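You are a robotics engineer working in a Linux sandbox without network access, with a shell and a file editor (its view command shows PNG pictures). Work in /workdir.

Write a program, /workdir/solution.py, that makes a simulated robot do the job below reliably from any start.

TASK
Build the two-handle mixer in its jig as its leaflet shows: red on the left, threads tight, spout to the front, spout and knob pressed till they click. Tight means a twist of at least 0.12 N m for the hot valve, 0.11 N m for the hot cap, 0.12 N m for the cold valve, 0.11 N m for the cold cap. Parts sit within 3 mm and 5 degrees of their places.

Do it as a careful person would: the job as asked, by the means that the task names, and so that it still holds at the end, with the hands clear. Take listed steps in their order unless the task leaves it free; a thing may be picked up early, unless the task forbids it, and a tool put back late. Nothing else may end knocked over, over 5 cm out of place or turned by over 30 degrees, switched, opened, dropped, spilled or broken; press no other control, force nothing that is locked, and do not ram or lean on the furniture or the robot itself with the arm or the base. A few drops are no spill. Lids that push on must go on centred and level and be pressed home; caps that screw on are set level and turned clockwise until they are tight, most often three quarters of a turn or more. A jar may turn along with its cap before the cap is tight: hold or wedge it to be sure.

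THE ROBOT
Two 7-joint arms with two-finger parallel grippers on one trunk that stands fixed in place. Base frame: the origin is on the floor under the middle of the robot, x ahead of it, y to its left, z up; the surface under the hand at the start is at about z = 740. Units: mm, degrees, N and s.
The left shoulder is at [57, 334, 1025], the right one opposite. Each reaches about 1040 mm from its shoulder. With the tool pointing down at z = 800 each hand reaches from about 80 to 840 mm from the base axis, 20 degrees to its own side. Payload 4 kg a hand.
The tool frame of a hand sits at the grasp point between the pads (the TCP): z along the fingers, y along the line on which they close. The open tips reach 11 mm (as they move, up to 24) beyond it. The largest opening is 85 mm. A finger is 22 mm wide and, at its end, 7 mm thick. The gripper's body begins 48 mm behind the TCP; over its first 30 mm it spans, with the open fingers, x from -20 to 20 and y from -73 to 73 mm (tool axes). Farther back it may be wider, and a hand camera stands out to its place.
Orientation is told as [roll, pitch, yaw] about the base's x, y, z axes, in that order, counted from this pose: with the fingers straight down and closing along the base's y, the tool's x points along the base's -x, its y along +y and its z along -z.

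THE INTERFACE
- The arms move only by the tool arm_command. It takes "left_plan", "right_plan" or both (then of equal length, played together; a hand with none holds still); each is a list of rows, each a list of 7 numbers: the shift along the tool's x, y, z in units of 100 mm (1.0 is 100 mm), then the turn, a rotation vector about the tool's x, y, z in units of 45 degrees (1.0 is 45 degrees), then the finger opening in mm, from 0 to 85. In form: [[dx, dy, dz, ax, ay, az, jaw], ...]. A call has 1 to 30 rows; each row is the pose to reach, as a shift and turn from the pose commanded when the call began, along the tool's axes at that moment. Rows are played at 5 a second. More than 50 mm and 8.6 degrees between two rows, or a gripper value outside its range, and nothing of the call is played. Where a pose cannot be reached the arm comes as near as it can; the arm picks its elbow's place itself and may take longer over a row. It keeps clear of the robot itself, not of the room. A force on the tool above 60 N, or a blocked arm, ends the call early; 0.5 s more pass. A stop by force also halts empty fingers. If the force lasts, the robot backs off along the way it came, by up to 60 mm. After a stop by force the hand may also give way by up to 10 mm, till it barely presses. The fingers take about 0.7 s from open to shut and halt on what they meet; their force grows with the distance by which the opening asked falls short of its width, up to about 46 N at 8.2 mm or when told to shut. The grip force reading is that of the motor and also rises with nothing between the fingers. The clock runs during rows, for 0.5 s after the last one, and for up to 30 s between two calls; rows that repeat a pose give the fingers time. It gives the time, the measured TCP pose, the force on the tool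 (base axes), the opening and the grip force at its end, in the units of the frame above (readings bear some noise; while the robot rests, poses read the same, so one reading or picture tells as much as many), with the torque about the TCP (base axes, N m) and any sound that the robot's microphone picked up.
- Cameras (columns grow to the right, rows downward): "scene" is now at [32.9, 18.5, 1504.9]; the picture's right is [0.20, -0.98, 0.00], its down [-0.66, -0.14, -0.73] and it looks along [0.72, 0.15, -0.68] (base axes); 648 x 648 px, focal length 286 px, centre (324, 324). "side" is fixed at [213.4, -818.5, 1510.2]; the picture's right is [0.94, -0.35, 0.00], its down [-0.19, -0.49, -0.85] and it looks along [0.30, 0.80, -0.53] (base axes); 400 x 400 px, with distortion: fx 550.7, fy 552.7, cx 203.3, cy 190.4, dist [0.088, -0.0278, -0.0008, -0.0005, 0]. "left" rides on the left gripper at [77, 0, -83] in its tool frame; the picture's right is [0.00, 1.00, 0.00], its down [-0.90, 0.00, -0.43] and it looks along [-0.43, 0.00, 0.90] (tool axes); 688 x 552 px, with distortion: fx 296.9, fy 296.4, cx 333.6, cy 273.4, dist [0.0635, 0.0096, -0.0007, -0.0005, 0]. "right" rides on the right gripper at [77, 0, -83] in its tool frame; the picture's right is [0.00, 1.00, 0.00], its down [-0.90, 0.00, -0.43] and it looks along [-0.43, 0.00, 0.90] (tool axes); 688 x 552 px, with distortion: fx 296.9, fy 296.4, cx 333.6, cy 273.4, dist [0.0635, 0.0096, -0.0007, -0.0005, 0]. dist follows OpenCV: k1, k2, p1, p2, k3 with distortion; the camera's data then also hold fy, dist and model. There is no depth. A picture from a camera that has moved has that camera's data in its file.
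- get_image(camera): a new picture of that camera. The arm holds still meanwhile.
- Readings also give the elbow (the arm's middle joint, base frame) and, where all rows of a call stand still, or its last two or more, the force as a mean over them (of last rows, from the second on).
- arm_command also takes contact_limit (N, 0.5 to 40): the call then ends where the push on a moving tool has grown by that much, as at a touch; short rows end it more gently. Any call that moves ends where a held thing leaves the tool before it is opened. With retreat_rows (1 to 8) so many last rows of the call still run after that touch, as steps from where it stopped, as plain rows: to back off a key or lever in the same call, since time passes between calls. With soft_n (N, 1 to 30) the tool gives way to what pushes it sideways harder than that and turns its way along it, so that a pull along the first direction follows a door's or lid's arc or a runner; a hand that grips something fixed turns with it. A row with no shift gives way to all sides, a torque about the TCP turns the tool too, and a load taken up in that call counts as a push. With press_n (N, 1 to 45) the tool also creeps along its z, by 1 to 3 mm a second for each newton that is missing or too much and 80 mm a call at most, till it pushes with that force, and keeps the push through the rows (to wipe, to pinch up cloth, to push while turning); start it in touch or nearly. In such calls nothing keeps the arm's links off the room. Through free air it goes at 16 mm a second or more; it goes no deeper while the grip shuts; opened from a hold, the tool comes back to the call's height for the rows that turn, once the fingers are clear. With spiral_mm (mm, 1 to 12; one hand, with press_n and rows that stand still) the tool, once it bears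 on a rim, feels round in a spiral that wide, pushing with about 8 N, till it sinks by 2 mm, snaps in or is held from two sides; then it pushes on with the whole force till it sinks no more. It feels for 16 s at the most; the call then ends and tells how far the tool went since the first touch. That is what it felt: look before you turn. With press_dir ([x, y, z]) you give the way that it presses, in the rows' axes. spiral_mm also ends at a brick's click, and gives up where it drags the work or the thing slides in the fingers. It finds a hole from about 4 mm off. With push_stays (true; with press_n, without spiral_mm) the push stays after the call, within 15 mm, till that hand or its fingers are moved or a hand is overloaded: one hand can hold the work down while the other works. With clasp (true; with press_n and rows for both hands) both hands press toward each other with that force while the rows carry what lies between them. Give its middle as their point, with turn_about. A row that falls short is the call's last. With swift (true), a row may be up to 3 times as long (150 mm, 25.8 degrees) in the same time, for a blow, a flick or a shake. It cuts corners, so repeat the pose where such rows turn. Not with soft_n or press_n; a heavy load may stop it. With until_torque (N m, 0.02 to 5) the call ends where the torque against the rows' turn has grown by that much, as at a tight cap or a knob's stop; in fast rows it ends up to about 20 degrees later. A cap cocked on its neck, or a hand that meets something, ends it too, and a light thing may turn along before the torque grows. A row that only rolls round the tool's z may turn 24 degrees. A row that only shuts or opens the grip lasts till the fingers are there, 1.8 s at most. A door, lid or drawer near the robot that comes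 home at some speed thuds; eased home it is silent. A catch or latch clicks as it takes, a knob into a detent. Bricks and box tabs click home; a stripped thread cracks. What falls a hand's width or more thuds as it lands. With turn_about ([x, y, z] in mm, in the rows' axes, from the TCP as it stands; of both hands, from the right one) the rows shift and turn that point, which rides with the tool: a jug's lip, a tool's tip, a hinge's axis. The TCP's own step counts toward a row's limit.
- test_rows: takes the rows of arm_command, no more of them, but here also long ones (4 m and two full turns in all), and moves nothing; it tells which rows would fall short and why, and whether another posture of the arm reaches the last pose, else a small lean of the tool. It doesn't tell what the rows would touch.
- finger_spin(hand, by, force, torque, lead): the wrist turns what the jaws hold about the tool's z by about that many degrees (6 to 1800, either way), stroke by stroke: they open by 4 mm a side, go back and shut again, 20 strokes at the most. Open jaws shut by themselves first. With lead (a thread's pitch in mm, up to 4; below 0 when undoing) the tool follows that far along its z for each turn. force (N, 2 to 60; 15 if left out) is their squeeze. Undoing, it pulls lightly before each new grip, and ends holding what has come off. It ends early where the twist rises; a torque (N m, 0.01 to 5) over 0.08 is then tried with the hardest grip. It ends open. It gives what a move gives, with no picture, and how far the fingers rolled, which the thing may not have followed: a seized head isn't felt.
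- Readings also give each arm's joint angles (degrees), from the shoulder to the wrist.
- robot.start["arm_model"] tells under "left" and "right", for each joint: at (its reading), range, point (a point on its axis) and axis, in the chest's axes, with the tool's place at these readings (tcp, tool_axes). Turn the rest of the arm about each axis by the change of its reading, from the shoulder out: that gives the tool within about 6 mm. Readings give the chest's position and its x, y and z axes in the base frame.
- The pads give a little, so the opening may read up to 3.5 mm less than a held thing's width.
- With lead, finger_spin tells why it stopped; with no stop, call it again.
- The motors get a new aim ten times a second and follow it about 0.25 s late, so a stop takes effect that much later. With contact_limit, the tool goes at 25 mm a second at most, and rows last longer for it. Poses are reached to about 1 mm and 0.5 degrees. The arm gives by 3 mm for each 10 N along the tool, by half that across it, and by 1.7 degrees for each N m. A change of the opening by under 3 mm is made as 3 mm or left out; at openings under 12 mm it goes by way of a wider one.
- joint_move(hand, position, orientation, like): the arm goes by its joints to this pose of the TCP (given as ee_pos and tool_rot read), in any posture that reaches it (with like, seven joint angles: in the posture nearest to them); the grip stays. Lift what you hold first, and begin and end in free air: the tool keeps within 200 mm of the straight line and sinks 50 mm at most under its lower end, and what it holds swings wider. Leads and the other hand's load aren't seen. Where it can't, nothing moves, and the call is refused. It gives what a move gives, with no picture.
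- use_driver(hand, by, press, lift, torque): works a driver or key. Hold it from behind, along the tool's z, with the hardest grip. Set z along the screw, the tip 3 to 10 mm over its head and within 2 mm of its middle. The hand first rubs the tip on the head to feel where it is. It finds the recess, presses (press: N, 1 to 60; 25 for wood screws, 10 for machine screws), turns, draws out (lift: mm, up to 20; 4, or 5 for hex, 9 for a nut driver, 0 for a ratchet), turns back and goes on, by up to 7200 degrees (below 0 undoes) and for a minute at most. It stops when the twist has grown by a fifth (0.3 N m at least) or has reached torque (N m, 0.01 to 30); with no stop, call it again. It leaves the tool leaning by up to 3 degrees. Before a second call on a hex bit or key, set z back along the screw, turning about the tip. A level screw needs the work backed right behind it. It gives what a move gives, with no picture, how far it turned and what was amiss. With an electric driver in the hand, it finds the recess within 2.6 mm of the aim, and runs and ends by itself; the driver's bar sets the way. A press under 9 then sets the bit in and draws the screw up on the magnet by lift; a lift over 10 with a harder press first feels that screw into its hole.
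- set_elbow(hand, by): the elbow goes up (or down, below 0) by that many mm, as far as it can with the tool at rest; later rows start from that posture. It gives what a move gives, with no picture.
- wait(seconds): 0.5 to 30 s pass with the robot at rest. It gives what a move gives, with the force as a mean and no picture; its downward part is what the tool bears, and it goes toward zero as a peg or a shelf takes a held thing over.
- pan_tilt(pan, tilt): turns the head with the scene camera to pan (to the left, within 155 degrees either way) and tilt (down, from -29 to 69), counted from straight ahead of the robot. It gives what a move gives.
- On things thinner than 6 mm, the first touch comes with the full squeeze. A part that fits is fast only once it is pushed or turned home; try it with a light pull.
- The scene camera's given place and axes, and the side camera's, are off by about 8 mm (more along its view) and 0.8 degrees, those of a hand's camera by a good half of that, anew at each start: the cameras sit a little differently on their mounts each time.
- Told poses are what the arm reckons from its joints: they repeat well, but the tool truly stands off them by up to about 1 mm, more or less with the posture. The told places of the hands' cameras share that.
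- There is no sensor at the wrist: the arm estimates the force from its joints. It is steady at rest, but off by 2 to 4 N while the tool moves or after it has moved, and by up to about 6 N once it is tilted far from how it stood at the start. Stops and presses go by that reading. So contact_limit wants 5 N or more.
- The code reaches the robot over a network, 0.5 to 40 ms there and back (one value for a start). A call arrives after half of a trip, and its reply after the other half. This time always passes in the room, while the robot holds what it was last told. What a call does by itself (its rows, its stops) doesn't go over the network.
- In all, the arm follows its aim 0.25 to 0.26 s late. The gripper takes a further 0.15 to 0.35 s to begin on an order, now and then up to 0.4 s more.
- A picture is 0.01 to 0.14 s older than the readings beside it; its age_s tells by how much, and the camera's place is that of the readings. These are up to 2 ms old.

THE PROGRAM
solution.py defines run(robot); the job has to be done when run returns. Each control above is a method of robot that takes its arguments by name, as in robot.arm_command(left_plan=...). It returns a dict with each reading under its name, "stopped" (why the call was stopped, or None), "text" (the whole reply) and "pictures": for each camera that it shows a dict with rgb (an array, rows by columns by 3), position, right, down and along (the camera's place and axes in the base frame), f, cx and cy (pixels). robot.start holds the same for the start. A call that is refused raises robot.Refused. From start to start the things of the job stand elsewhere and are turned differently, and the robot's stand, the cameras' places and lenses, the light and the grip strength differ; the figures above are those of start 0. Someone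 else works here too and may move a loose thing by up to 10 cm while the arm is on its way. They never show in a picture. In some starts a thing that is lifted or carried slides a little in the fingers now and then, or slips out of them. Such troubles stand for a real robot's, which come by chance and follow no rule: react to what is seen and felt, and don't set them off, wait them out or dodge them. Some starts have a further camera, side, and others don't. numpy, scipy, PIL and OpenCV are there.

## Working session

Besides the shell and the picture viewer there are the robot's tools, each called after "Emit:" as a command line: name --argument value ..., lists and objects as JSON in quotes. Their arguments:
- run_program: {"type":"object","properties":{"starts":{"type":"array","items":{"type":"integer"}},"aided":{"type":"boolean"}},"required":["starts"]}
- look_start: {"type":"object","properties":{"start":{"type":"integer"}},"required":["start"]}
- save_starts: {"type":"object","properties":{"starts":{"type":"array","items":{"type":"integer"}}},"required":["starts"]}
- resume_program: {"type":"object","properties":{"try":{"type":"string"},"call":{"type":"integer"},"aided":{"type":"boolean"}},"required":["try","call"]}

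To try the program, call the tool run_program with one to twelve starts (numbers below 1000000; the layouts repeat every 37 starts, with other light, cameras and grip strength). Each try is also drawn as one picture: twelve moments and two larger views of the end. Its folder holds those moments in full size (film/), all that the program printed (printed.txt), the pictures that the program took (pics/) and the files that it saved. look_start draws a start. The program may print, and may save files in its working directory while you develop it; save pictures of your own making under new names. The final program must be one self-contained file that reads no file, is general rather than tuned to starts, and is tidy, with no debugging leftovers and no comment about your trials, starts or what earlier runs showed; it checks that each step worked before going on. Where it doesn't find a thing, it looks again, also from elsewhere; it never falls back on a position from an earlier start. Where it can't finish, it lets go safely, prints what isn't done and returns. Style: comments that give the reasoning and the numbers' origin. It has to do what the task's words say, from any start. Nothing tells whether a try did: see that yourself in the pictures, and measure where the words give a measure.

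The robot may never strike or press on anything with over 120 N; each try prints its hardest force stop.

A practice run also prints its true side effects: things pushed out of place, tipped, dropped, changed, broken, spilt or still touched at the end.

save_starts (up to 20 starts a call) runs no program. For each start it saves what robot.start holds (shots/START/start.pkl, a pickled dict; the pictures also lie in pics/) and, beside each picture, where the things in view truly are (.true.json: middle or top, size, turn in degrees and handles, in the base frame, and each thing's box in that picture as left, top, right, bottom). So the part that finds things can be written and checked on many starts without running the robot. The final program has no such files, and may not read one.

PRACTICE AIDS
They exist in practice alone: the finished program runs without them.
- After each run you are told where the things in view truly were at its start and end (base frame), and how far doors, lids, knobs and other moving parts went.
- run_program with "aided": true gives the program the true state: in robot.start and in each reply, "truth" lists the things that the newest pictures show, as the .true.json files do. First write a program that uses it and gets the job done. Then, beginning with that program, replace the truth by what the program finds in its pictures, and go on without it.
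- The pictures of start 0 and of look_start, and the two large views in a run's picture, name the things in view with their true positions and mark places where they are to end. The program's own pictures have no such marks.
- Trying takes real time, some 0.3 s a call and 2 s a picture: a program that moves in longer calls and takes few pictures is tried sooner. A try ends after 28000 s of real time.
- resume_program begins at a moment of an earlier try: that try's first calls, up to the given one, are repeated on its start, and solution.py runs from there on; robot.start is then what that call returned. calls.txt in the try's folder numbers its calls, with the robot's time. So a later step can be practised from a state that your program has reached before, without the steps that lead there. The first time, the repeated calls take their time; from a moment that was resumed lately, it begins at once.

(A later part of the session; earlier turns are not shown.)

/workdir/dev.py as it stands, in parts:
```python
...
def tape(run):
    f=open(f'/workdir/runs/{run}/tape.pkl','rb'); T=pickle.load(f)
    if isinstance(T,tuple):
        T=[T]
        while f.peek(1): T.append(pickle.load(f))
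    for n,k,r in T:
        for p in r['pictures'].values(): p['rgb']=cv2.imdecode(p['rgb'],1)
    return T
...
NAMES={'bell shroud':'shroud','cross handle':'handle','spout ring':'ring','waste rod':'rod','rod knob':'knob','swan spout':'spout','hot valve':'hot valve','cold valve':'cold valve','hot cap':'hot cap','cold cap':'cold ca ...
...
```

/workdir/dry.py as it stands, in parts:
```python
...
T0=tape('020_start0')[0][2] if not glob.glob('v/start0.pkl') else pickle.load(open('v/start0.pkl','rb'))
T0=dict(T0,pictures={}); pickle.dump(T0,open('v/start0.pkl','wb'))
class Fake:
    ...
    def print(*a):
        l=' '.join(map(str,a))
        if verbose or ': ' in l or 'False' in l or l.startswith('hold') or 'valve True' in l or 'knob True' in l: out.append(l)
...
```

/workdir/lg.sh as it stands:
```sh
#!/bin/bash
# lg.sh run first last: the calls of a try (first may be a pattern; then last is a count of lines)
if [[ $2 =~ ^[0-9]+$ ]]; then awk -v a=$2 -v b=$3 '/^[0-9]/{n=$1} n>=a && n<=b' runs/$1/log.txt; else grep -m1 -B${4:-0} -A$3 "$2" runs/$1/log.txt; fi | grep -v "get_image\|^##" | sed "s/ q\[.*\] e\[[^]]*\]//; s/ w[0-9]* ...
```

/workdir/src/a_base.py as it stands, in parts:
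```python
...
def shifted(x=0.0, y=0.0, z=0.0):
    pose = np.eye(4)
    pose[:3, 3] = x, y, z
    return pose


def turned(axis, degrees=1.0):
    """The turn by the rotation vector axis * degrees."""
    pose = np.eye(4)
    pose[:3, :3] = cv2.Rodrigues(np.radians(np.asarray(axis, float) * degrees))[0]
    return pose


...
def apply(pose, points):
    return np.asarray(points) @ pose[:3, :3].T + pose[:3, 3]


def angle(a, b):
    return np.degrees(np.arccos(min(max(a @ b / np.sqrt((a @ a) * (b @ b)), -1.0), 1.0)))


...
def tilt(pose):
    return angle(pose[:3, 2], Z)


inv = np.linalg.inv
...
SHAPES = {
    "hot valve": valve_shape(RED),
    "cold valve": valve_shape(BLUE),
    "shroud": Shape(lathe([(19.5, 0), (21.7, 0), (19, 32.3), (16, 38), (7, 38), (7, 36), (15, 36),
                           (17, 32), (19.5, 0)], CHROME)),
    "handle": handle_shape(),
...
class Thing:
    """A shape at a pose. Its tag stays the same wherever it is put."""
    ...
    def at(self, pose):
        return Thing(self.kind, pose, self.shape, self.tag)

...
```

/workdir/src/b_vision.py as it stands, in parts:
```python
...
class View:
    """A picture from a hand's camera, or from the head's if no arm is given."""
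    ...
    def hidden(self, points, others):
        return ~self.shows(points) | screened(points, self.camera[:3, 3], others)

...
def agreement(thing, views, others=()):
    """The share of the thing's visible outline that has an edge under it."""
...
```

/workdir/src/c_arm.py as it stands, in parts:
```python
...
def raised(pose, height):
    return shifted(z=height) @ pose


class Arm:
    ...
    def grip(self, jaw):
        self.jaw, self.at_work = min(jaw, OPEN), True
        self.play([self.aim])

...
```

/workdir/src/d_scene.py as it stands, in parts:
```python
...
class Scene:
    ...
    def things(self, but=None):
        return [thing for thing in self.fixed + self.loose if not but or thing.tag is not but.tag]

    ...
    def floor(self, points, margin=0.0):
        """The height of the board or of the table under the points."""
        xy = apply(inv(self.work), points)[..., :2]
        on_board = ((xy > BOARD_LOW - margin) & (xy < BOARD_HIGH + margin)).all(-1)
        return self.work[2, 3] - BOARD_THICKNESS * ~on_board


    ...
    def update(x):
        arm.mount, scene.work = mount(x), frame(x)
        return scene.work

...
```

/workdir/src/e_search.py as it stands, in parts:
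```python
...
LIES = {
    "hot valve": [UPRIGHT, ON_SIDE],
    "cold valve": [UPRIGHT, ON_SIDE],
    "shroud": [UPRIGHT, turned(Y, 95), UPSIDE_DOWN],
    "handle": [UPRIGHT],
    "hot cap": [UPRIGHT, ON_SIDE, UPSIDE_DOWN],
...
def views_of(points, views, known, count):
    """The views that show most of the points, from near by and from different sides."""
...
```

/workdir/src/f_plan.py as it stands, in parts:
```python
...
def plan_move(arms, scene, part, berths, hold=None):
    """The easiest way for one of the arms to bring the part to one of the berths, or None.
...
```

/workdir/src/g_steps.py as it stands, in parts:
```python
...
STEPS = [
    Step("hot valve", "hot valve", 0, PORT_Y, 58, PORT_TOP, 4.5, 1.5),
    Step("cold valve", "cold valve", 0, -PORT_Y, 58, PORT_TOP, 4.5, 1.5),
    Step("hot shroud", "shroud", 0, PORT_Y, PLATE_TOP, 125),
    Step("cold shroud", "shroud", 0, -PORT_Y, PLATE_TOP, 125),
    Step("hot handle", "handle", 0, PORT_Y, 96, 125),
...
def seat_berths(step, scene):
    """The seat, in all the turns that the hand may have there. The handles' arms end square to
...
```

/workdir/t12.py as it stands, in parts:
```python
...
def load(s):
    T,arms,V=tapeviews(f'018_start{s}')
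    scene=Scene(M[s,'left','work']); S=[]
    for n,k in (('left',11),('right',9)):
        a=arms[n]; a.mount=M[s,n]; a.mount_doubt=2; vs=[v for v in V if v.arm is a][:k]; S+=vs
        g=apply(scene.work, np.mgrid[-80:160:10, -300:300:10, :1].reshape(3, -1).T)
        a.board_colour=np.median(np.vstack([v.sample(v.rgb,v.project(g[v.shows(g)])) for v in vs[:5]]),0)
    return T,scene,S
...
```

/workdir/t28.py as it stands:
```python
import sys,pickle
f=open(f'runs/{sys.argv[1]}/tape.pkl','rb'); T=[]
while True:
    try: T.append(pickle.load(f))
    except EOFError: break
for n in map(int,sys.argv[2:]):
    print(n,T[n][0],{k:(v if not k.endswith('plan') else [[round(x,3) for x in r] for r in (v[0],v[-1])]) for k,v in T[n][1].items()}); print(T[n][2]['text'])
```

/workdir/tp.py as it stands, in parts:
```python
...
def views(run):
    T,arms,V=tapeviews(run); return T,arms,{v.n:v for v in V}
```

View /workdir/v/a.png

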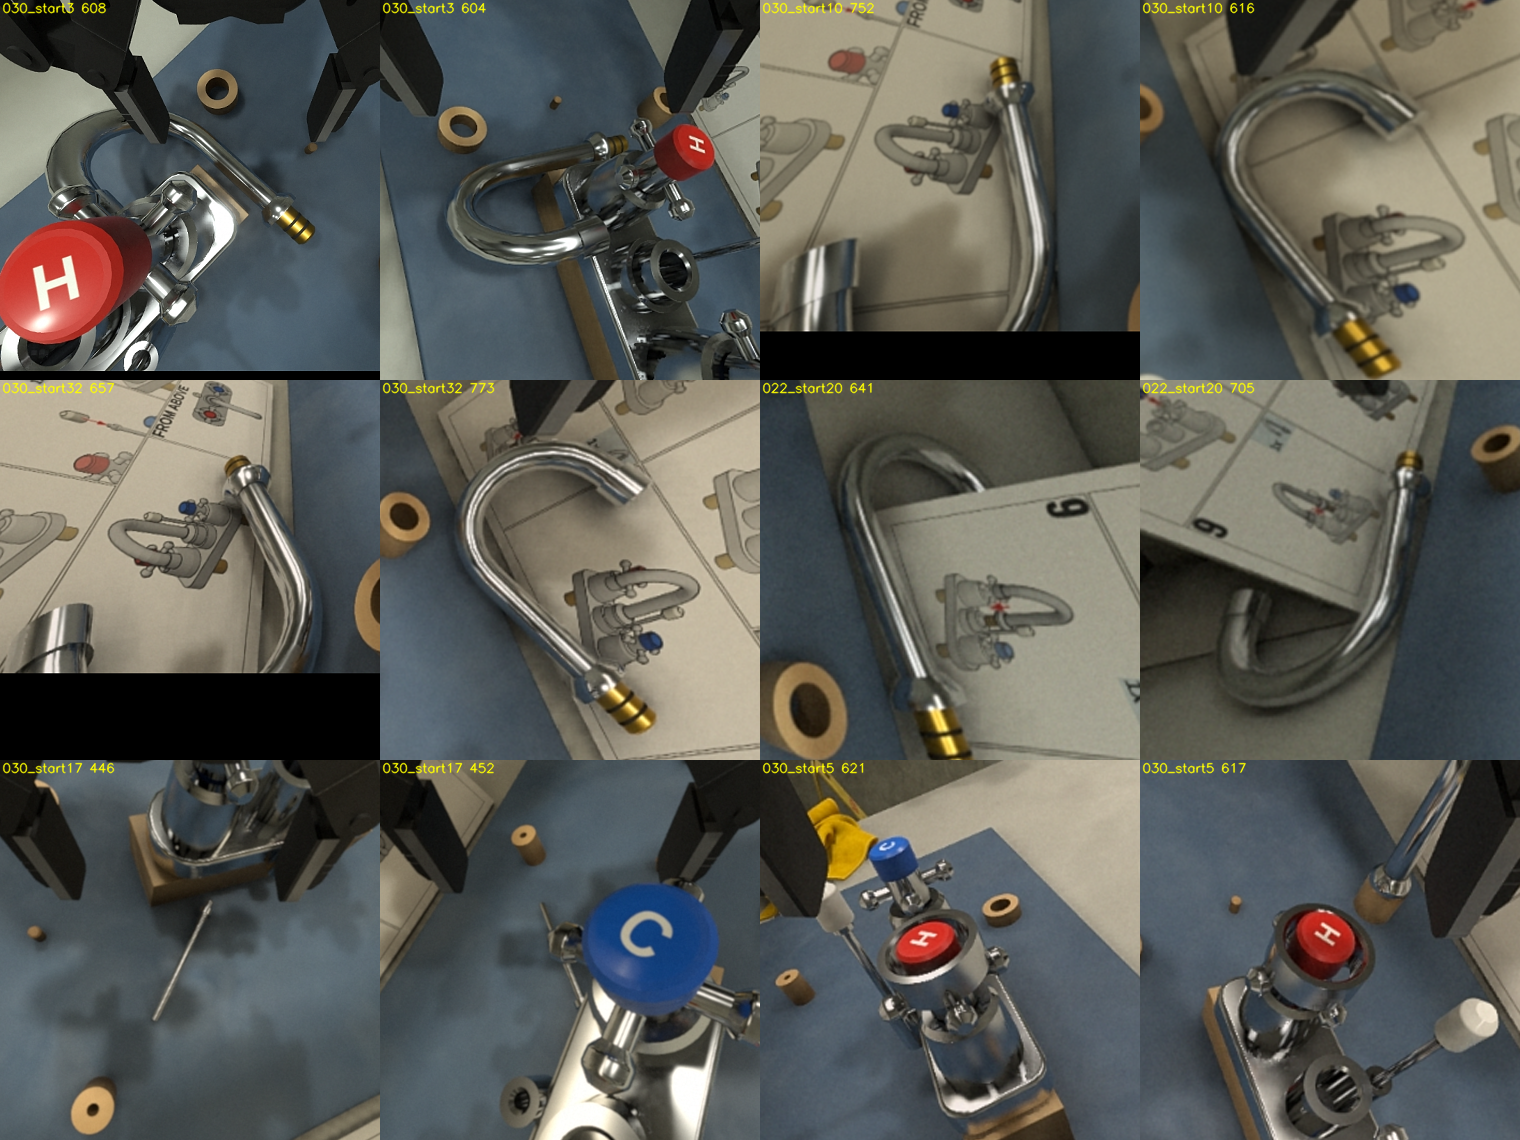

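```bash
cd /workdir && mkdir -p v/cases && cp -r src v/src_030 && cat > replay.py <<'E'
import sys,os,pickle,copy,io
run=sys.argv[1]; os.makedirs('/tmp/rp_'+run,exist_ok=True); os.chdir('/tmp/rp_'+run)
G={'__name__':'old'}; exec(open(f'/workdir/runs/{run}/solution.py').read(),G); np=G['np']
def plain(t): return (t.kind,t.pose)
def pv(v): return dict(rgb=G['cv2'].imencode('.png',v.rgb)[1],told=v.told,tool=v.tool,opening=v.opening,focal=v.focal,middle=v.middle,distortion=v.distortion,size=v.size,truth=v.truth,n=v.n,arm=(v.arm.name,v.arm.mount,v.arm.board_colour))
def look(self):
    r=self.call("get_image",camera=self.name); v=G['View'](r["pictures"][self.name],self); v.truth=r.get('truth'); v.n=self.robot.n-1; return v
G['Arm'].look=look
count={}
def dump(what,arg,scene,views):
    key=(what,len(scene.mounted)); count[key]=count.get(key,0)+1
    if count[key]>(3 if what=='search' else 4): return
    pickle.dump(dict(what=what,arg=arg,work=scene.work,loose=[plain(t) for t in scene.loose],mounted={k:plain(t) for k,t in scene.mounted.items()},views=[pv(v) for v in views]),open(f'/workdir/v/cases/{run}_{what}_{views[-1].n:04d}.pkl','wb'))
    if what=='search' and count[key]==3 and len(scene.mounted)==11: raise SystemExit('enough')
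s0,r0=G['search'],G['relocate']
def search(kinds,scene,views): dump('search',list(kinds),scene,views); return s0(kinds,scene,views)
def relocate(part,scene,views): dump('reloc',plain(part),scene,views); return r0(part,scene,views)
G['search'],G['relocate']=search,relocate
f=open(f'/workdir/runs/{run}/tape.pkl','rb'); T=[]
while f.peek(1): T.append(pickle.load(f))
class R:
    class Refused(Exception): pass
    def __getattr__(s,n): raise SystemExit('end of tape')
call0=G['Arm'].call
def call(self,control,**a):
    rows=a.get(self.name+'_plan')
    if rows and (np.linalg.norm(rows[0][:3])>0.5 or np.linalg.norm(rows[0][3:6])*45>(24 if np.abs(rows[0][3:5]).max()<1e-3 else 8.6)): print('refused',np.round(rows[0],3),flush=True); raise G['Trouble']('refused')
    return call0(self,control,**a)
G['Arm'].call=call
G['_RESUME']=('x',0); G['_unpack']=lambda fn,n:T
G['run'](R())
E
(for s in 4 6 15 3 17; do python replay.py 030_start$s; done > /tmp/rp1.txt 2>&1 &) ; (for s in 5 21 32 10; do python replay.py 030_start$s; done > /tmp/rp2.txt 2>&1 &) ; cat dry.py
```

```text
"""Dry run of the job's logic with an ideal robot and no vision."""
exec(open('dev.py').read())
from scipy.spatial.transform import Rotation as Rot
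import traceback
T0=tape('020_start0')[0][2] if not glob.glob('v/start0.pkl') else pickle.load(open('v/start0.pkl','rb'))
T0=dict(T0,pictures={}); pickle.dump(T0,open('v/start0.pkl','wb'))
class Fake:
    class Refused(Exception): pass
    def __init__(s):
        s.start=dict(T0); r=dict(T0); s.pose={n:Arm(None,r,n).pose for n in('left','right')}; s.width=0; s.rows=0; s.tq=0; s.calls=0
    def arm_command(s,left_plan=None,right_plan=None,**o):
        h='left' if left_plan else 'right'; rows=np.array(left_plan or right_plan); s.rows+=len(rows); s.calls+=1
        assert len(rows)<=30
        P=[np.eye(4)]+[shifted(*r[:3]*100)@turned(r[3:6]*45) for r in rows]
        for a,b in zip(P,P[1:]):
            assert np.linalg.norm(a[:3,3]-b[:3,3])<50 and np.linalg.norm(rotation_vector(inv(a)@b))<8.6,'row too long'
        p=s.pose[h]=s.pose[h]@P[-1]
        if 'until_torque' in o: s.tq+=abs(sum(rotation_vector(inv(a)@b)[2] for a,b in zip(P,P[1:])))
        gap=max(rows[-1,6],s.width)+2*('until_torque' in o and s.tq>1080)
        if rows[-1,6]>s.width: s.width=0
        return {f'{h}_ee_pos':p[:3,3],f'{h}_tool_rot':Rot.from_matrix((p@FINGERS_DOWN)[:3,:3]).as_euler('xyz',degrees=True),f'{h}_finger_gap':gap,
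                f'{h}_elbow':[0,0,1440],f'{h}_joint angles':[0]*6+[-(1 if h=='left' else -1)*s.job.arms[h=='right'].roll(p)],'stopped':None,'text':'heard: snap' if 'press_n' in o else ''}
_NOMINAL=False
Arm.look=lambda s:None
track=lambda *a:None
refine=lambda t,*a,**k:t
agreement=lambda *a:1
relocate=lambda part,scene,views:part
Job.sight_load=lambda s,arm,view:s.load
def on_seat(s,step,views,heights):
    p=s.seated(step)
    if step.kind=='knob' and s.tips.get(len(s.done),0)<2 and 'knob' in s.fast:
        s.tips[len(s.done)]=2; p=p.at(s.scene.work@turned_about(ROD_PIVOT,unit(np.r_[np.random.randn(2),0]),2.5)@shifted(step.x,step.y,step.home))
    return p,0,1
Job.on_seat=on_seat
_g=Job.grasp
def grasp(s,arm,grip,name,jaw=0): arm.robot.width=grip.narrow; _g(arm,grip,name,jaw)
Job.grasp=grasp
_s=Job.screw
def screw(s,step): s.arms[0].robot.tq=0; _s(s,step)
Job.screw=screw
_sd=Job.set_down
def set_down(s,arm,tool,grip):
    part=s.load; _sd(s,arm,tool,grip); s.scene.loose.append(part.at(tool@part.pose))
Job.set_down=set_down
_p=print
def dry(work,loose,verbose=False):
    global print
    R=Fake(); job=R.job=Job(R); job.tips={}; job.scene=Scene(work); job.scene.loose=list(loose); out=[]
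    def print(*a):
        l=' '.join(map(str,a))
        if verbose or ': ' in l or 'False' in l or l.startswith('hold') or 'valve True' in l or 'knob True' in l: out.append(l)
    t0=time.time()
    try:
        for a in job.arms: a.move(a.parking); a.rest_posture=np.zeros(7)
        for st in STEPS: job.install(st)
        job.inspect(); job.park()
    except Exception as e: out.append(traceback.format_exc()[-700:] if not isinstance(e,Trouble) else str(e))
    print=_p
    return f'{len(job.done)} done, {R.calls} calls {R.rows} rows {time.time()-t0:.0f}s | '+' | '.join(out)
def layout(s):
    tr=alltruth([(0,0,{'truth':json.load(open(f))['things']}) for f in glob.glob(f'shots/{s}/pics/*.true.json')])
    board=[t for f in glob.glob(f'shots/{s}/pics/*.true.json') for t in json.load(open(f))['things'] if t['name']=='tap body'][0]
    work=shifted(board['centre'][0]-7,board['centre'][1],750); scene=Scene(work); loose=[]
    for t in tr:
        k=NAMES[t['name']]; sh=SHAPES[k]
        if k=='spout': p=work@shifted(*SPOUT_STAND)@turned(Z,90)@turned(Y,3)
        else:
            p=shifted(*t['centre'])@turned(Z,t['yaw'])@turned(Y,t['tilt'])@shifted(*-sh.centre)
            if t['tilt']>4 and k!='rod':
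                P=[shifted(*t['centre'])@turned(Z,t['yaw']+a)@turned(Y,t['tilt'])@shifted(*-sh.centre) for a in (range(0,360,15) if t['tilt']<60 else (0,))]
                p=max(P,key=lambda p:(apply(p,sh.cloud)[:,2]-scene.floor(apply(p,sh.cloud))).min())
            c=apply(p,sh.cloud); p=raised(p,max(-(c[:,2]-scene.floor(c)).min(),0))
        loose.append(Thing(k,p))
    want=[st.kind for st in STEPS]
    for t in loose: want.remove(t.kind)
    for i,k in enumerate(want): loose.append(Thing(k,work@shifted(60,-60*i-230,0) if k not in STANDS else work@shifted(*STANDS[k][1])))
    return work,loose
if __name__=='__main__':
    for s in map(int,sys.argv[1].split(',')): _p(s,dry(*layout(s),len(sys.argv)>2),flush=True)
```

```bash
cd /workdir && cat > t48.py <<'E'
exec(open('dry.py').read().split("if __name__")[0])
def stage(name,hub=(700,50)):
    r=dict(T0); arms=[Arm(None,r,n) for n in('left','right')]; scene=Scene(shifted(*hub,750)); scene.keep_out=[]
    for st in STEPS:
        if st.name==name: return arms,scene,st
        scene.mounted[st.name]=Thing(st.kind,shifted(st.x,st.y,st.home))
def lying(scene,kind,x,y,yaw,lie=0):
    p=scene.work@shifted(x,y)@turned(Z,yaw)@LIES[kind][lie]@shifted(*-SHAPES[kind].centre); c=apply(p,SHAPES[kind].cloud)
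    return Thing(kind,raised(p,-(c[:,2]-scene.floor(c)).min()))
def lean(t): return round(angle(t[:3,2],-Z))
if __name__=='__main__':
  for hub in ((700,50),(600,-50)):
    for kind,(x,y) in (('rod',(-80,-40)),('rod',(80,-160)),('spout',(-40,240))):
        arms,scene,st=stage(kind,hub); out=[]
        for yaw in range(0,360,60):
            part=lying(scene,kind,x,y,yaw); scene.loose=[part]; t0=time.time()
            plan=plan_move(arms,scene,part,seat_berths(st,scene))
            out.append(plan and (plan.arm.name[0],round(plan.cost,1),plan.grip.low,lean(plan.take@plan.grasp),lean(plan.put@plan.grasp)))
        print(hub,kind,x,y,out,flush=True)
E
time python t48.py
```

```text
(700, 50) rod -80 -40 [None, None, None, None, None, None]
(700, 50) rod 80 -160 [None, None, None, None, None, None]
(700, 50) spout -40 240 [('l', 5.4, 85, 33, 60), ('l', 7.3, 85, 13, 80), ('l', 7.0, 85, 16, 80), ('l', 5.4, 85, 33, 60), ('l', 6.1, 85, 33, 60), ('l', 6.0, 85, 33, 60)]
(600, -50) rod -80 -40 [None, None, None, None, None, None]
(600, -50) rod 80 -160 [None, None, None, None, None, None]
(600, -50) spout -40 240 [('l', 6.2, 85, 33, 60), ('l', 6.6, 85, 23, 70), ('l', 6.4, 85, 23, 70), ('l', 6.1, 85, 53, 40), ('r', 6.1, 85, 34, 60), ('l', 6.3, 85, 53, 40)]
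real	0m53.234s
user	0m36.156s
sys	0m0.105s
```

```bash
cd /workdir && sleep 420; ls v/cases | cut -d_ -f2,3 | sort | uniq -c; cat /tmp/rp1.txt /tmp/rp2.txt | cut -c1-200; python t28.py 030_start3 562 563 564 | grep "left_ft\|left_torque\|^[0-9]" | cut -c1-100; ./lg.sh 030_start15 "plan spout" 12 | cut -c1-120
```

```text
      3 start15_reloc
      2 start15_search
     14 start17_reloc
      3 start17_search
     19 start21_reloc
      8 start21_search
     14 start32_reloc
      5 start32_search
     17 start3_reloc
      9 start3_search
      7 start4_reloc
      5 start4_search
     17 start5_reloc
      8 start5_search
     16 start6_reloc
      8 start6_search
Not done: hot shroud, cold shroud, hot handle, cold handle, hot cap, cold cap, rod, knob, ring, spout. | cpu 81s 358MB
, in run
  File "<string>", line 1672, in park
  File "<string>", line 843, in unwind
  File "/workdir/replay.py", line 28, in call
    return call0(self,control,**a)
  File "<string>", line 706, in call
  File "<string>", line 2244, in call
SystemExit: tape differs at 565: joint_move / arm_command
 | cpu 106s 392MB
refused [ 0.   0.   0.   0.  -0.  -0.2 33.4]
](r["pictures"][self.name],self); v.truth=r.get('truth'); v.n=self.robot.n-1; return v
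  File "/workdir/replay.py", line 28, in call
    return call0(self,control,**a)
  File "<string>", line 706, in call
  File "<string>", line 2244, in call
SystemExit: tape differs at 205: get_image / arm_command
 | cpu 49s 413MB
      ~~~~^^^^^^^^^^^^^^^^^^^^^^^^^^^^^^^^^^
  File "/workdir/replay.py", line 14, in dump
    if what=='search' and count[key]==3 and len(scene.mounted)==11: raise SystemExit('enough')
                                                                    ^^^^^^^^^^^^^^^^^^^^^^^^^^
SystemExit: enough
 | cpu 164s 529MB
Not done: rod, knob, ring, spout. | cpu 96s 392MB
refused [ 0.   0.   0.   0.1  0.  -0.2 34. ]
, in run
  File "<string>", line 1672, in park
  File "<string>", line 843, in unwind
  File "/workdir/replay.py", line 28, in call
    return call0(self,control,**a)
  File "<string>", line 706, in call
  File "<string>", line 2244, in call
SystemExit: tape differs at 625: joint_move / arm_command
 | cpu 365s 409MB
The mixer is built. | cpu 149s 422MB
562 arm_command {'left_plan': [[0.0, 0.0, -0.0, 0.0, 0.0, 0.0, 14.0], [0.0, 0.0, -0.0, 0.0, 0.0, 0.0
left_ft_force: [2.2, -0.1, 1.0]
left_torque: [-0.06, 0.16, 0.37]
563 arm_command {'left_plan': [[0.0, -0.0, -0.1, 0.0, 0.0, 0.0, 14.0], [0.0, -0.0, -0.4, 0.0, 0.0, 0
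left_ft_force: [2.9, 3.7, -1.2]
left_torque: [-0.34, 0.26, 0.16]
564 arm_command {'left_plan': [[-0.036, -0.023, 0.006, -0.016, -0.005, 0.153, 85.0], [-1.078, -0.701
left_ft_force: [1.7, -0.4, 0.2]
left_torque: [-0.04, 0.14, 0.39]
# plan spout True left 3.5 [840.2 235.7 831.3] 3 lean 41 40
777 L c5 [806.6,198.0,885.6] [3.8,40.6,-180.0] F[-0.8,0.6,0.2] T0.05 g32.3 
# before 0.66 [-0.2 0.3 -0.2]
779 L c1 [818.7,196.4,871.2] [3.8,40.2,180.0] F[-0.9,1.2,1.0] T-0.03 g32.3 
780 L c3 feel [833.2,194.9,855.3] [3.8,40.2,-180.0] F[-0.7,1.1,0.3] T0.04 g32.3 
781 L c1 [833.2,195.0,855.4] [3.8,40.2,-180.0] F[-0.4,1.3,0.3] T0.05 g18.1 
782 L c3 [832.6,194.9,889.7] [3.9,40.2,-179.9] F[0.2,0.2,-2.5] T-0.05 g18.1 
783 L c19 [696.7,43.8,952.5] [0.4,39.9,-129.6] F[-1.4,-0.1,-2.5] T-0.02 g18.1 
# in hand [61.1 56.6] 0 [-0.5 0. -1.9] [-0. 0.6 -0.4]
785 L c1 [696.5,44.3,948.5] [-0.1,39.7,-129.8] F[-0.6,-0.5,-1.5] T0.03 g18.1 
786 L c4 feel [696.3,44.1,914.6] [0.1,39.6,-129.2] F[-0.4,0.4,-2.0] T-0.03 g18.1 
```

```bash
cd /workdir && pgrep -fa replay.py; ls v/cases | cut -d_ -f2,3 | sort | uniq -c | tr '\n' ' '; python - <<'E'
s=open('replay.py').read()
a=s.index("    if rows and (np.linalg"); b=s.index("    return call0")
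s=s[:a]+"    nxt=T[self.robot.n][1].get(self.name+'_plan') if self.robot.n<len(T) else None\n    if rows and (nxt is None or np.shape(nxt)!=np.shape(rows) or np.abs(np.subtract(nxt,rows)).max()>0.02): print('refused',self.robot.n,np.round(rows[0],3).tolist(),flush=True); raise G['Trouble']('refused')\n"+s[b:]
open('replay.py','w').write(s)
E
(for s in 15 6; do python replay.py 030_start$s; done > /tmp/rp1.txt 2>&1 &) ; (for s in 5; do python replay.py 030_start$s; done > /tmp/rp2.txt 2>&1 &) ; grep -B8 "call was refused" runs/030_start5/log.txt | sed 's/ q\[.*\] e\[[^]]*\]//' | cut -c1-170
```

```text
     14 start10_reloc       7 start10_search       3 start15_reloc       2 start15_search      14 start17_reloc       3 start17_search      19 start21_reloc       8 start21_search      17 start32_reloc       9 start32_search      17 start3_reloc       9 start3_search       7 start4_reloc       5 start4_search      17 start5_reloc       8 start5_search      16 start6_reloc       8 start6_search 488 t1052.2 w1760 R arm_c1  [694.6,3.5,893.6] [0.0,19.9,139.8] F[1.4,-1.0,-1.0] T-0.07 g33.7 
489 t1056.3 w1762 R arm_c18  [701.1,-8.7,893.6] [0.0,20.0,-79.9] F[0.5,-0.1,-1.4] T-0.15 g33.7 
490 t1057.7 w1764 R arm_c1  [701.5,-9.3,893.9] [0.1,20.0,-79.9] F[0.9,0.2,-0.2] T-0.07 g24.1 
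491 t1061.7 w1776 R arm_c18 {'until_torque': 0.35} [693.5,1.6,893.6] [0.0,20.0,160.2] F[-0.9,-1.0,-0.6] T-0.03 g24.1 ['stopped in row 16 (right hand): the torque grew by 
#   stroke 1101 stopped 24.1
492 t1062.8 w1779 R arm_c3 {'until_torque': 0.35} [693.2,4.5,893.7] [0.0,19.9,141.0] F[0.7,0.4,-0.1] T0.34 g23.5 
#   stroke 1120  23.5
493 t1063.9 w1781 R arm_c1  [693.6,3.3,893.9] [0.0,20.0,140.3] F[0.4,-1.4,-1.6] T-0.04 g34.3 
# cold cap: a call was refused: row 1 steps farther than a row can; nothing moved
```

```bash
cd /workdir && cat > bench.py <<'E'
from dev import *
import types
def load(fn):
    c=pickle.load(open(fn,'rb')); scene=Scene(c['work']); scene.keep_out=[]
    scene.loose=[Thing(*t) for t in c['loose']]; scene.mounted={k:Thing(*t) for k,t in c['mounted'].items()}
    V=[]
    for d in c['views']:
        v=View.__new__(View); v.__dict__.update(d); v.rgb=cv2.imdecode(d['rgb'],1)
        v.arm=types.SimpleNamespace(name=d['arm'][0],mount=d['arm'][1],board_colour=d['arm'][2],mount_doubt=2.0); V.append(v)
    return c,scene,V
def truths(V,kind):
    out=[]
    for v in V[::-1]:
        for t in v.truth or []:
            if NAMES.get(t['name'])==kind and not any(np.linalg.norm(np.subtract(o['centre'],t['centre']))<12 for o in out): out.append(t)
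    return out
def err(thing,V):
    return min([np.linalg.norm(thing.centre-t['centre']) for t in truths(V,thing.kind)]+[999])
def tag(fn): return fn.split('030_start')[1][:-4].replace('_search_0',':').replace('_reloc_0',':')
def cases(what,after=60): return [f for f in sorted(glob.glob(f'v/cases/*_{what}_*.pkl')) if int(f[-8:-4])>after]
E
cat > t49.py <<'E'
from bench import *
# every candidate of every search, with what might tell true from false
rec=[]; c0=candidates
def candidates(kind,trials,views,scene):
    F=c0(kind,trials,views,scene); known=scene.things()
    for s,t in F:
        if s<0.15: continue
        near=views_of(t.sample,views,known,4)
        if not near: continue
        a=agreement(t,near,known)
        sh=[agreement(t.at(shifted(*apply(turned(Z,h),5*X))@t.pose),near,known) for h in range(0,360,45)]
        per=[agreement(t,[v],known) for v in near]
        rec.append(dict(case=cur,kind=kind,s=s,a=a,sh=sh,per=per,err=err(t,views),at=apply(inv(scene.work),t.centre),tilt=tilt(t.pose)))
    return F
part=int(sys.argv[1])
for i,fn in enumerate(cases('search')+cases('reloc',0)):
    if i%2!=part: continue
    c,scene,V=load(fn); cur=('S' if c['what']=='search' else 'R')+tag(fn); t0=time.time()
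    if c['what']=='search':
        n=len(scene.loose); search(c['arg'],scene,V)
        print(cur,c['arg'],len(V),[(round(err(t,V)),*np.round(apply(inv(scene.work),t.centre)).astype(int)) for t in scene.loose[n:]],f'{time.time()-t0:.0f}s',flush=True)
    else:
        p=min(scene.loose,key=lambda t:np.abs(t.pose-c['arg'][1]).max()); relocate(p,scene,V)
pickle.dump(rec,open(f'v/rec{part}.pkl','wb'))
E
sleep 200; pgrep -fa replay.py; cat /tmp/rp1.txt /tmp/rp2.txt | cut -c1-150
```

```text
The mixer is built. | cpu 162s 434MB
refused 564 [-0.16, -0.231, -0.031, 0.021, 0.023, 0.14, 85.0]
refused 564 [-0.116, 0.096, -0.324, 0.0, 0.0, 0.0, 85.0]
Not done: knob, ring, spout. | cpu 108s 393MB
refused 494 [0.001, 0.011, 0.0, 0.067, 0.0, -0.183, 34.0]
```

```bash
cd /workdir && for i in $(seq 50); do pgrep -f replay.py >/dev/null || break; sleep 5; done; (python t49.py 0 > /tmp/b0.txt 2>&1 &); timeout 320 python t49.py 1 > /tmp/b1.txt 2>&1; cat /tmp/b0.txt /tmp/b1.txt | sort -V | tr -d "'," | paste - - | cut -c1-200
```

```text
S3:071 [hot valve] 3 [(1 -92 -20 11)] 1s	S3:242 [handle] 3 [(1 -77 -8 10)] 1s
S3:288 [handle] 3 [(0 85 -83 10)] 1s	S3:332 [hot cap] 3 [(1 -30 318 8)] 1s
S3:490 [knob] 3 [(1 30 -137 7)] 1s	S3:570 [spout] 3 [] 14s
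S3:574 [spout] 5 [] 18s	S3:578 [spout] 7 [] 20s
S4:074 [hot valve] 3 [(1 -77 118 12)] 1s	S4:201 [shroud] 3 [(285 212 -69 18)] 1s
S4:219 [shroud] 3 [(264 192 91 20)] 1s	S4:232 [shroud] 3 [(292 212 119 20)] 1s
S5:125 [cold valve] 3 [(1 14 -116 11)] 1s	S5:147 [cold valve] 3 [(0 -83 -37 11)] 1s
S5:246 [shroud] 3 [(1 -90 223 19)] 1s	S5:308 [handle] 3 [(1 6 186 11)] 1s
S5:434 [cold cap] 3 [(1 -32 -152 8)] 1s	S5:559 [knob] 3 [(1 -82 -219 8)] 1s
S5:621 [ring] 3 [(228 198 69 9)] 1s	S6:183 [shroud] 3 [(1 -7 146 21)] 1s
S6:314 [hot cap] 3 [(3 -33 223 10)] 1s	S6:340 [hot cap] 3 [(0 -77 82 12)] 1s
S6:421 [cold cap] 3 [(1 -191 -183 2)] 1s	S6:523 [knob] 3 [(3 30 -120 9)] 1s
S6:557 [knob] 3 [] 1s	S6:561 [knob] 5 [(3 41 24 8)] 2s
S10:072 [hot valve] 3 [] 2s	S10:076 [hot valve] 5 [(1 13 200 15)] 3s
S10:155 [cold valve] 3 [(1 -56 -109 14)] 2s	S10:491 [spout] 3 [] 13s
S10:495 [spout] 5 [] 18s	S10:499 [spout] 7 [] 17s
S15:076 [hot valve] 3 [(1 -149 -9 0)] 1s	S15:229 [shroud] 3 [(1 -227 244 9)] 2s
S15:272 [shroud] 3 [(0 -160 109 9)] 2s	S15:294 [shroud] 3 [(1 -72 -33 20)] 2s
S15:344 [handle] 3 [] 1s	S15:348 [handle] 5 [(175 207 -122 7)] 2s
S15:381 [handle] 3 [] 1s	S15:386 [handle] 5 [(7 32 159 10)] 2s
S15:426 [handle] 3 [(1 38 150 10)] 1s	S15:529 [cold cap] 3 [(1 -149 -103 -1)] 1s
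S15:559 [cold cap] 3 [(1 -79 -40 12)] 1s	S15:607 [cold cap] 3 [(1 -79 -40 11)] 1s
S17:351 [cold cap] 3 [(1 -54 -249 8)] 1s	S17:441 [rod] 3 [(3 66 -72 6)] 3s
S21:134 [cold valve] 3 [(2 -63 -140 34)] 1s	S21:210 [shroud] 3 [(1 1 112 20)] 2s
S21:231 [shroud] 3 [(2 -76 -64 20)] 1s	S21:282 [shroud] 3 [(2 -18 -110 20)] 1s
S21:350 [] 3 [] 0s	S21:384 [] 3 [] 0s
S21:430 [hot cap] 3 [(1 -33 120 8)] 1s	S32:141 [cold valve] 3 [(0 -18 -132 11)] 2s
S32:212 [shroud] 3 [(1 9 252 19)] 1s	S32:292 [handle] 3 [(1 -83 41 9)] 2s
S32:407 [cold cap] 3 [(1 -64 -289 8)] 1s	S32:551 [ring] 3 [(1 3 130 7)] 2s
S32:591 [spout] 3 [] 10s	S32:595 [spout] 5 [] 13s
S32:599 [spout] 7 [] 19s	
```

```bash
cd /workdir && sleep 45; cat > t50.py <<'E'
import pickle,numpy as np
R=sum((pickle.load(open(f'v/rec{i}.pkl','rb')) for i in (0,1)),[])
best={}
for r in R:
    k=(r['case'],r['kind'],'T' if r['err']<8 else 'F' if r['err']>25 else 'N')
    if k not in best or r['s']>best[k]['s']: best[k]=r
def line(r): return f"{r['case']} {r['kind']} s{r['s']:.2f} a{r['a']:.2f} mean{np.mean(r['sh']):.2f} max{max(r['sh']):.2f} {np.round(r['at']).astype(int).tolist()}".replace('0.','.').replace(', ',',')
T=[r for k,r in best.items() if k[2]=='T']; F=[r for k,r in best.items() if k[2]=='F']
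print(len(T),len(F),np.percentile([r['s'] for r in T],[0,5,10,25,50]).round(2))
for r in sorted(T,key=lambda r:r['s'])[:16]: print('T',line(r))
for r in sorted(F,key=lambda r:-r['s'])[:26]: print('F',line(r))
E
python t50.py
```

```text
Traceback (most recent call last):
  File "/workdir/t50.py", line 9, in <module>
    print(len(T),len(F),np.percentile([r['s'] for r in T],[0,5,10,25,50]).round(2))
                        ~~~~~~~~~~~~~^^^^^^^^^^^^^^^^^^^^^^^^^^^^^^^^^^^^
IndexError: index -1 is out of bounds for axis 0 with size 0
```

```bash
cd /workdir && sed -i '1s/.*/exec(open("dev.py").read())/' bench.py && sed -i '1s/.*/exec(open("bench.py").read())/' t49.py && sed -i 's/    if i%2!=part: continue/    if i%2!=part or tag(fn) in ("3:574","3:578","10:495","10:499","32:595","32:599"): continue/' t49.py && (python t49.py 0 > /tmp/b0.txt 2>&1 &); timeout 500 python t49.py 1 > /tmp/b1.txt 2>&1; for i in $(seq 12); do pgrep -f t49.py >/dev/null || break; sleep 5; done; python t50.py | paste - -
```

```text
181 34 [0.23 0.43 0.46 0.55 0.62]	T S10:072 hot valve s.23 a.26 mean.14 max.18 [14,201,13]
T R15:390 handle s.28 a.28 mean.12 max.15 [32,159,11]	T S15:386 handle s.28 a.27 mean.11 max.13 [32,159,10]
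T S10:076 hot valve s.30 a.33 mean.13 max.19 [13,200,15]	T R17:233 handle s.34 a.32 mean.11 max.12 [26,-161,10]
T R17:452 rod s.38 a.40 mean.26 max.40 [69,-72,4]	T R17:459 rod s.38 a.43 mean.28 max.38 [65,-74,3]
T S5:147 cold valve s.40 a.49 mean.17 max.19 [-83,-37,11]	T R17:446 rod s.41 a.41 mean.25 max.40 [68,-79,5]
T R3:449 rod s.43 a.43 mean.14 max.20 [130,-149,49]	T R3:292 handle s.43 a.39 mean.11 max.12 [86,-83,11]
T S10:155 cold valve s.43 a.48 mean.16 max.24 [-56,-109,14]	T S17:441 rod s.44 a.47 mean.36 max.44 [66,-72,6]
T S5:125 cold valve s.45 a.50 mean.17 max.22 [14,-116,11]	T R21:214 shroud s.45 a.47 mean.14 max.19 [1,111,20]
T R17:113 cold valve s.45 a.59 mean.15 max.17 [-65,-139,35]	F S32:551 ring s.74 a.68 mean.35 max.68 [203,-90,8]
F S5:246 shroud s.61 a.59 mean.23 max.49 [211,188,19]	F S5:621 ring s.60 a.69 mean.25 max.68 [198,69,9]
F S15:229 shroud s.51 a.51 mean.16 max.34 [-391,191,10]	F S4:201 shroud s.50 a.46 mean.23 max.36 [212,-69,18]
F S21:282 shroud s.49 a.50 mean.28 max.47 [211,118,18]	F S21:231 shroud s.48 a.49 mean.24 max.48 [214,-31,15]
F S4:219 shroud s.44 a.45 mean.18 max.46 [192,91,20]	F S5:559 knob s.44 a.40 mean.24 max.37 [211,-202,3]
F S17:441 rod s.41 a.41 mean.28 max.41 [205,-149,-5]	F S15:294 shroud s.40 a.42 mean.19 max.35 [206,-142,20]
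F S21:210 shroud s.38 a.35 mean.22 max.29 [211,-108,19]	F S32:292 handle s.38 a.35 mean.20 max.33 [203,-8,8]
F S6:523 knob s.36 a.37 mean.15 max.27 [211,-203,0]	F S32:212 shroud s.33 a.33 mean.10 max.15 [30,218,21]
F S15:348 handle s.31 a.28 mean.18 max.27 [207,-122,7]	F S6:561 knob s.30 a.31 mean.13 max.27 [210,-156,-2]
F R4:206 shroud s.30 a.30 mean.14 max.27 [219,-72,13]	F S4:232 shroud s.29 a.29 mean.13 max.27 [212,119,20]
F S5:308 handle s.29 a.26 mean.19 max.26 [205,151,10]	F S15:272 shroud s.28 a.28 mean.14 max.28 [-142,69,16]
F S6:557 knob s.27 a.30 mean.13 max.17 [204,130,8]	F S6:183 shroud s.26 a.27 mean.19 max.26 [212,45,16]
F S3:242 handle s.25 a.28 mean.21 max.25 [200,-145,8]	F S3:490 knob s.25 a.27 mean.14 max.26 [210,-12,-2]
F S3:288 handle s.25 a.25 mean.18 max.23 [203,56,7]	
```

```bash
cd /workdir && python - <<'E'
s=open('t49.py').read()
a=s.index("        sh=[agree"); b=s.index("        rec.append")
s=s[:a]+'''        d=1.4*t.shape.radius
        sh=[agreement(t.at(shifted(*k*d*scene.work[:3,i])@t.pose),near,known) for i in (0,1) for k in (1,-1)]
        per=np.mean([1-v.hidden(t.sample,known).mean() for v in near]),len(near)
'''+s[b:]
open('t49.py','w').write(s)
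s=open('t50.py').read()
s=s.replace("def line(r)","def base(r): return max(np.mean(r['sh'][:2]),np.mean(r['sh'][2:]))\ndef line(r)").replace("mean{np.mean(r['sh']):.2f} max{max(r['sh']):.2f}","b{base(r):.2f} v{r['per'][0]:.2f}/{r['per'][1]}")
s=s.replace("R=sum(","def new(r): return r['s']*(1-max(np.mean(r['sh'][:2]),np.mean(r['sh'][2:]))/r['a'])\nR=sum(").replace("r['s']>best[k]['s']","new(r)>new(best[k])").replace("key=lambda r:r['s']","key=new").replace("-r['s']","-new(r)").replace("s{r['s']:.2f}","n{new(r):.2f} s{r['s']:.2f}").replace("[r['s'] for r in T]","[new(r) for r in T]").replace("[:16]","[:14]").replace("[:26]","[:14]")
open('t50.py','w').write(s)
E
(python t49.py 0 > /tmp/b0.txt 2>&1 &); timeout 500 python t49.py 1 > /tmp/b1.txt 2>&1; for i in $(seq 12); do pgrep -f t49.py >/dev/null || break; sleep 5; done; python t50.py | paste - -
```

```text
181 34 [0.17 0.38 0.42 0.5  0.57]	T S10:072 hot valve n.17 s.23 a.26 b.07 v1.00/3 [14,201,13]
T S10:076 hot valve n.23 s.30 a.33 b.08 v1.00/4 [13,200,15]	T R15:390 handle n.25 s.28 a.28 b.04 v.95/2 [32,159,11]
T S15:386 handle n.25 s.28 a.27 b.03 v.91/2 [32,159,10]	T R17:233 handle n.29 s.34 a.32 b.05 v.95/2 [26,-161,10]
T R17:459 rod n.35 s.38 a.43 b.04 v1.00/2 [65,-74,3]	T R17:452 rod n.36 s.38 a.40 b.02 v.85/2 [69,-72,4]
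T S5:147 cold valve n.37 s.40 a.49 b.04 v1.00/3 [-83,-37,11]	T R17:446 rod n.38 s.41 a.41 b.03 v1.00/2 [68,-79,5]
T S5:125 cold valve n.38 s.45 a.50 b.07 v.98/3 [14,-116,11]	T R3:292 handle n.38 s.43 a.39 b.04 v1.00/2 [86,-83,11]
T R21:389 handle n.38 s.46 a.45 b.07 v.96/2 [0,-51,110]	T R3:449 rod n.39 s.43 a.43 b.04 v.82/2 [130,-149,49]
T S4:201 shroud n.39 s.46 a.49 b.07 v.95/3 [-60,14,21]	F S15:229 shroud n.27 s.51 a.51 b.24 v.61/2 [-391,191,10]
F S5:246 shroud n.27 s.51 a.46 b.22 v1.00/1 [211,196,18]	F S21:282 shroud n.25 s.49 a.45 b.22 v.76/2 [209,-161,17]
F S32:212 shroud n.24 s.33 a.33 b.08 v1.00/3 [31,218,20]	F S15:294 shroud n.20 s.36 a.40 b.18 v.99/2 [210,-70,19]
F S6:561 knob n.19 s.26 a.26 b.07 v1.00/2 [202,-208,7]	F S5:621 ring n.19 s.60 a.69 b.47 v.74/2 [198,69,9]
F S4:201 shroud n.16 s.50 a.46 b.31 v1.00/2 [212,-69,18]	F S6:523 knob n.16 s.25 a.29 b.11 v1.00/2 [211,-45,8]
F S3:242 handle n.15 s.23 a.34 b.11 v.57/2 [198,101,8]	F S15:272 shroud n.14 s.21 a.21 b.07 v.84/2 [9,171,20]
F S6:183 shroud n.14 s.20 a.21 b.06 v.85/3 [3,170,21]	F S10:491 spout n.14 s.18 a.29 b.07 v.58/2 [207,-92,18]
F S6:557 knob n.13 s.27 a.30 b.15 v1.00/3 [204,130,8]	
```

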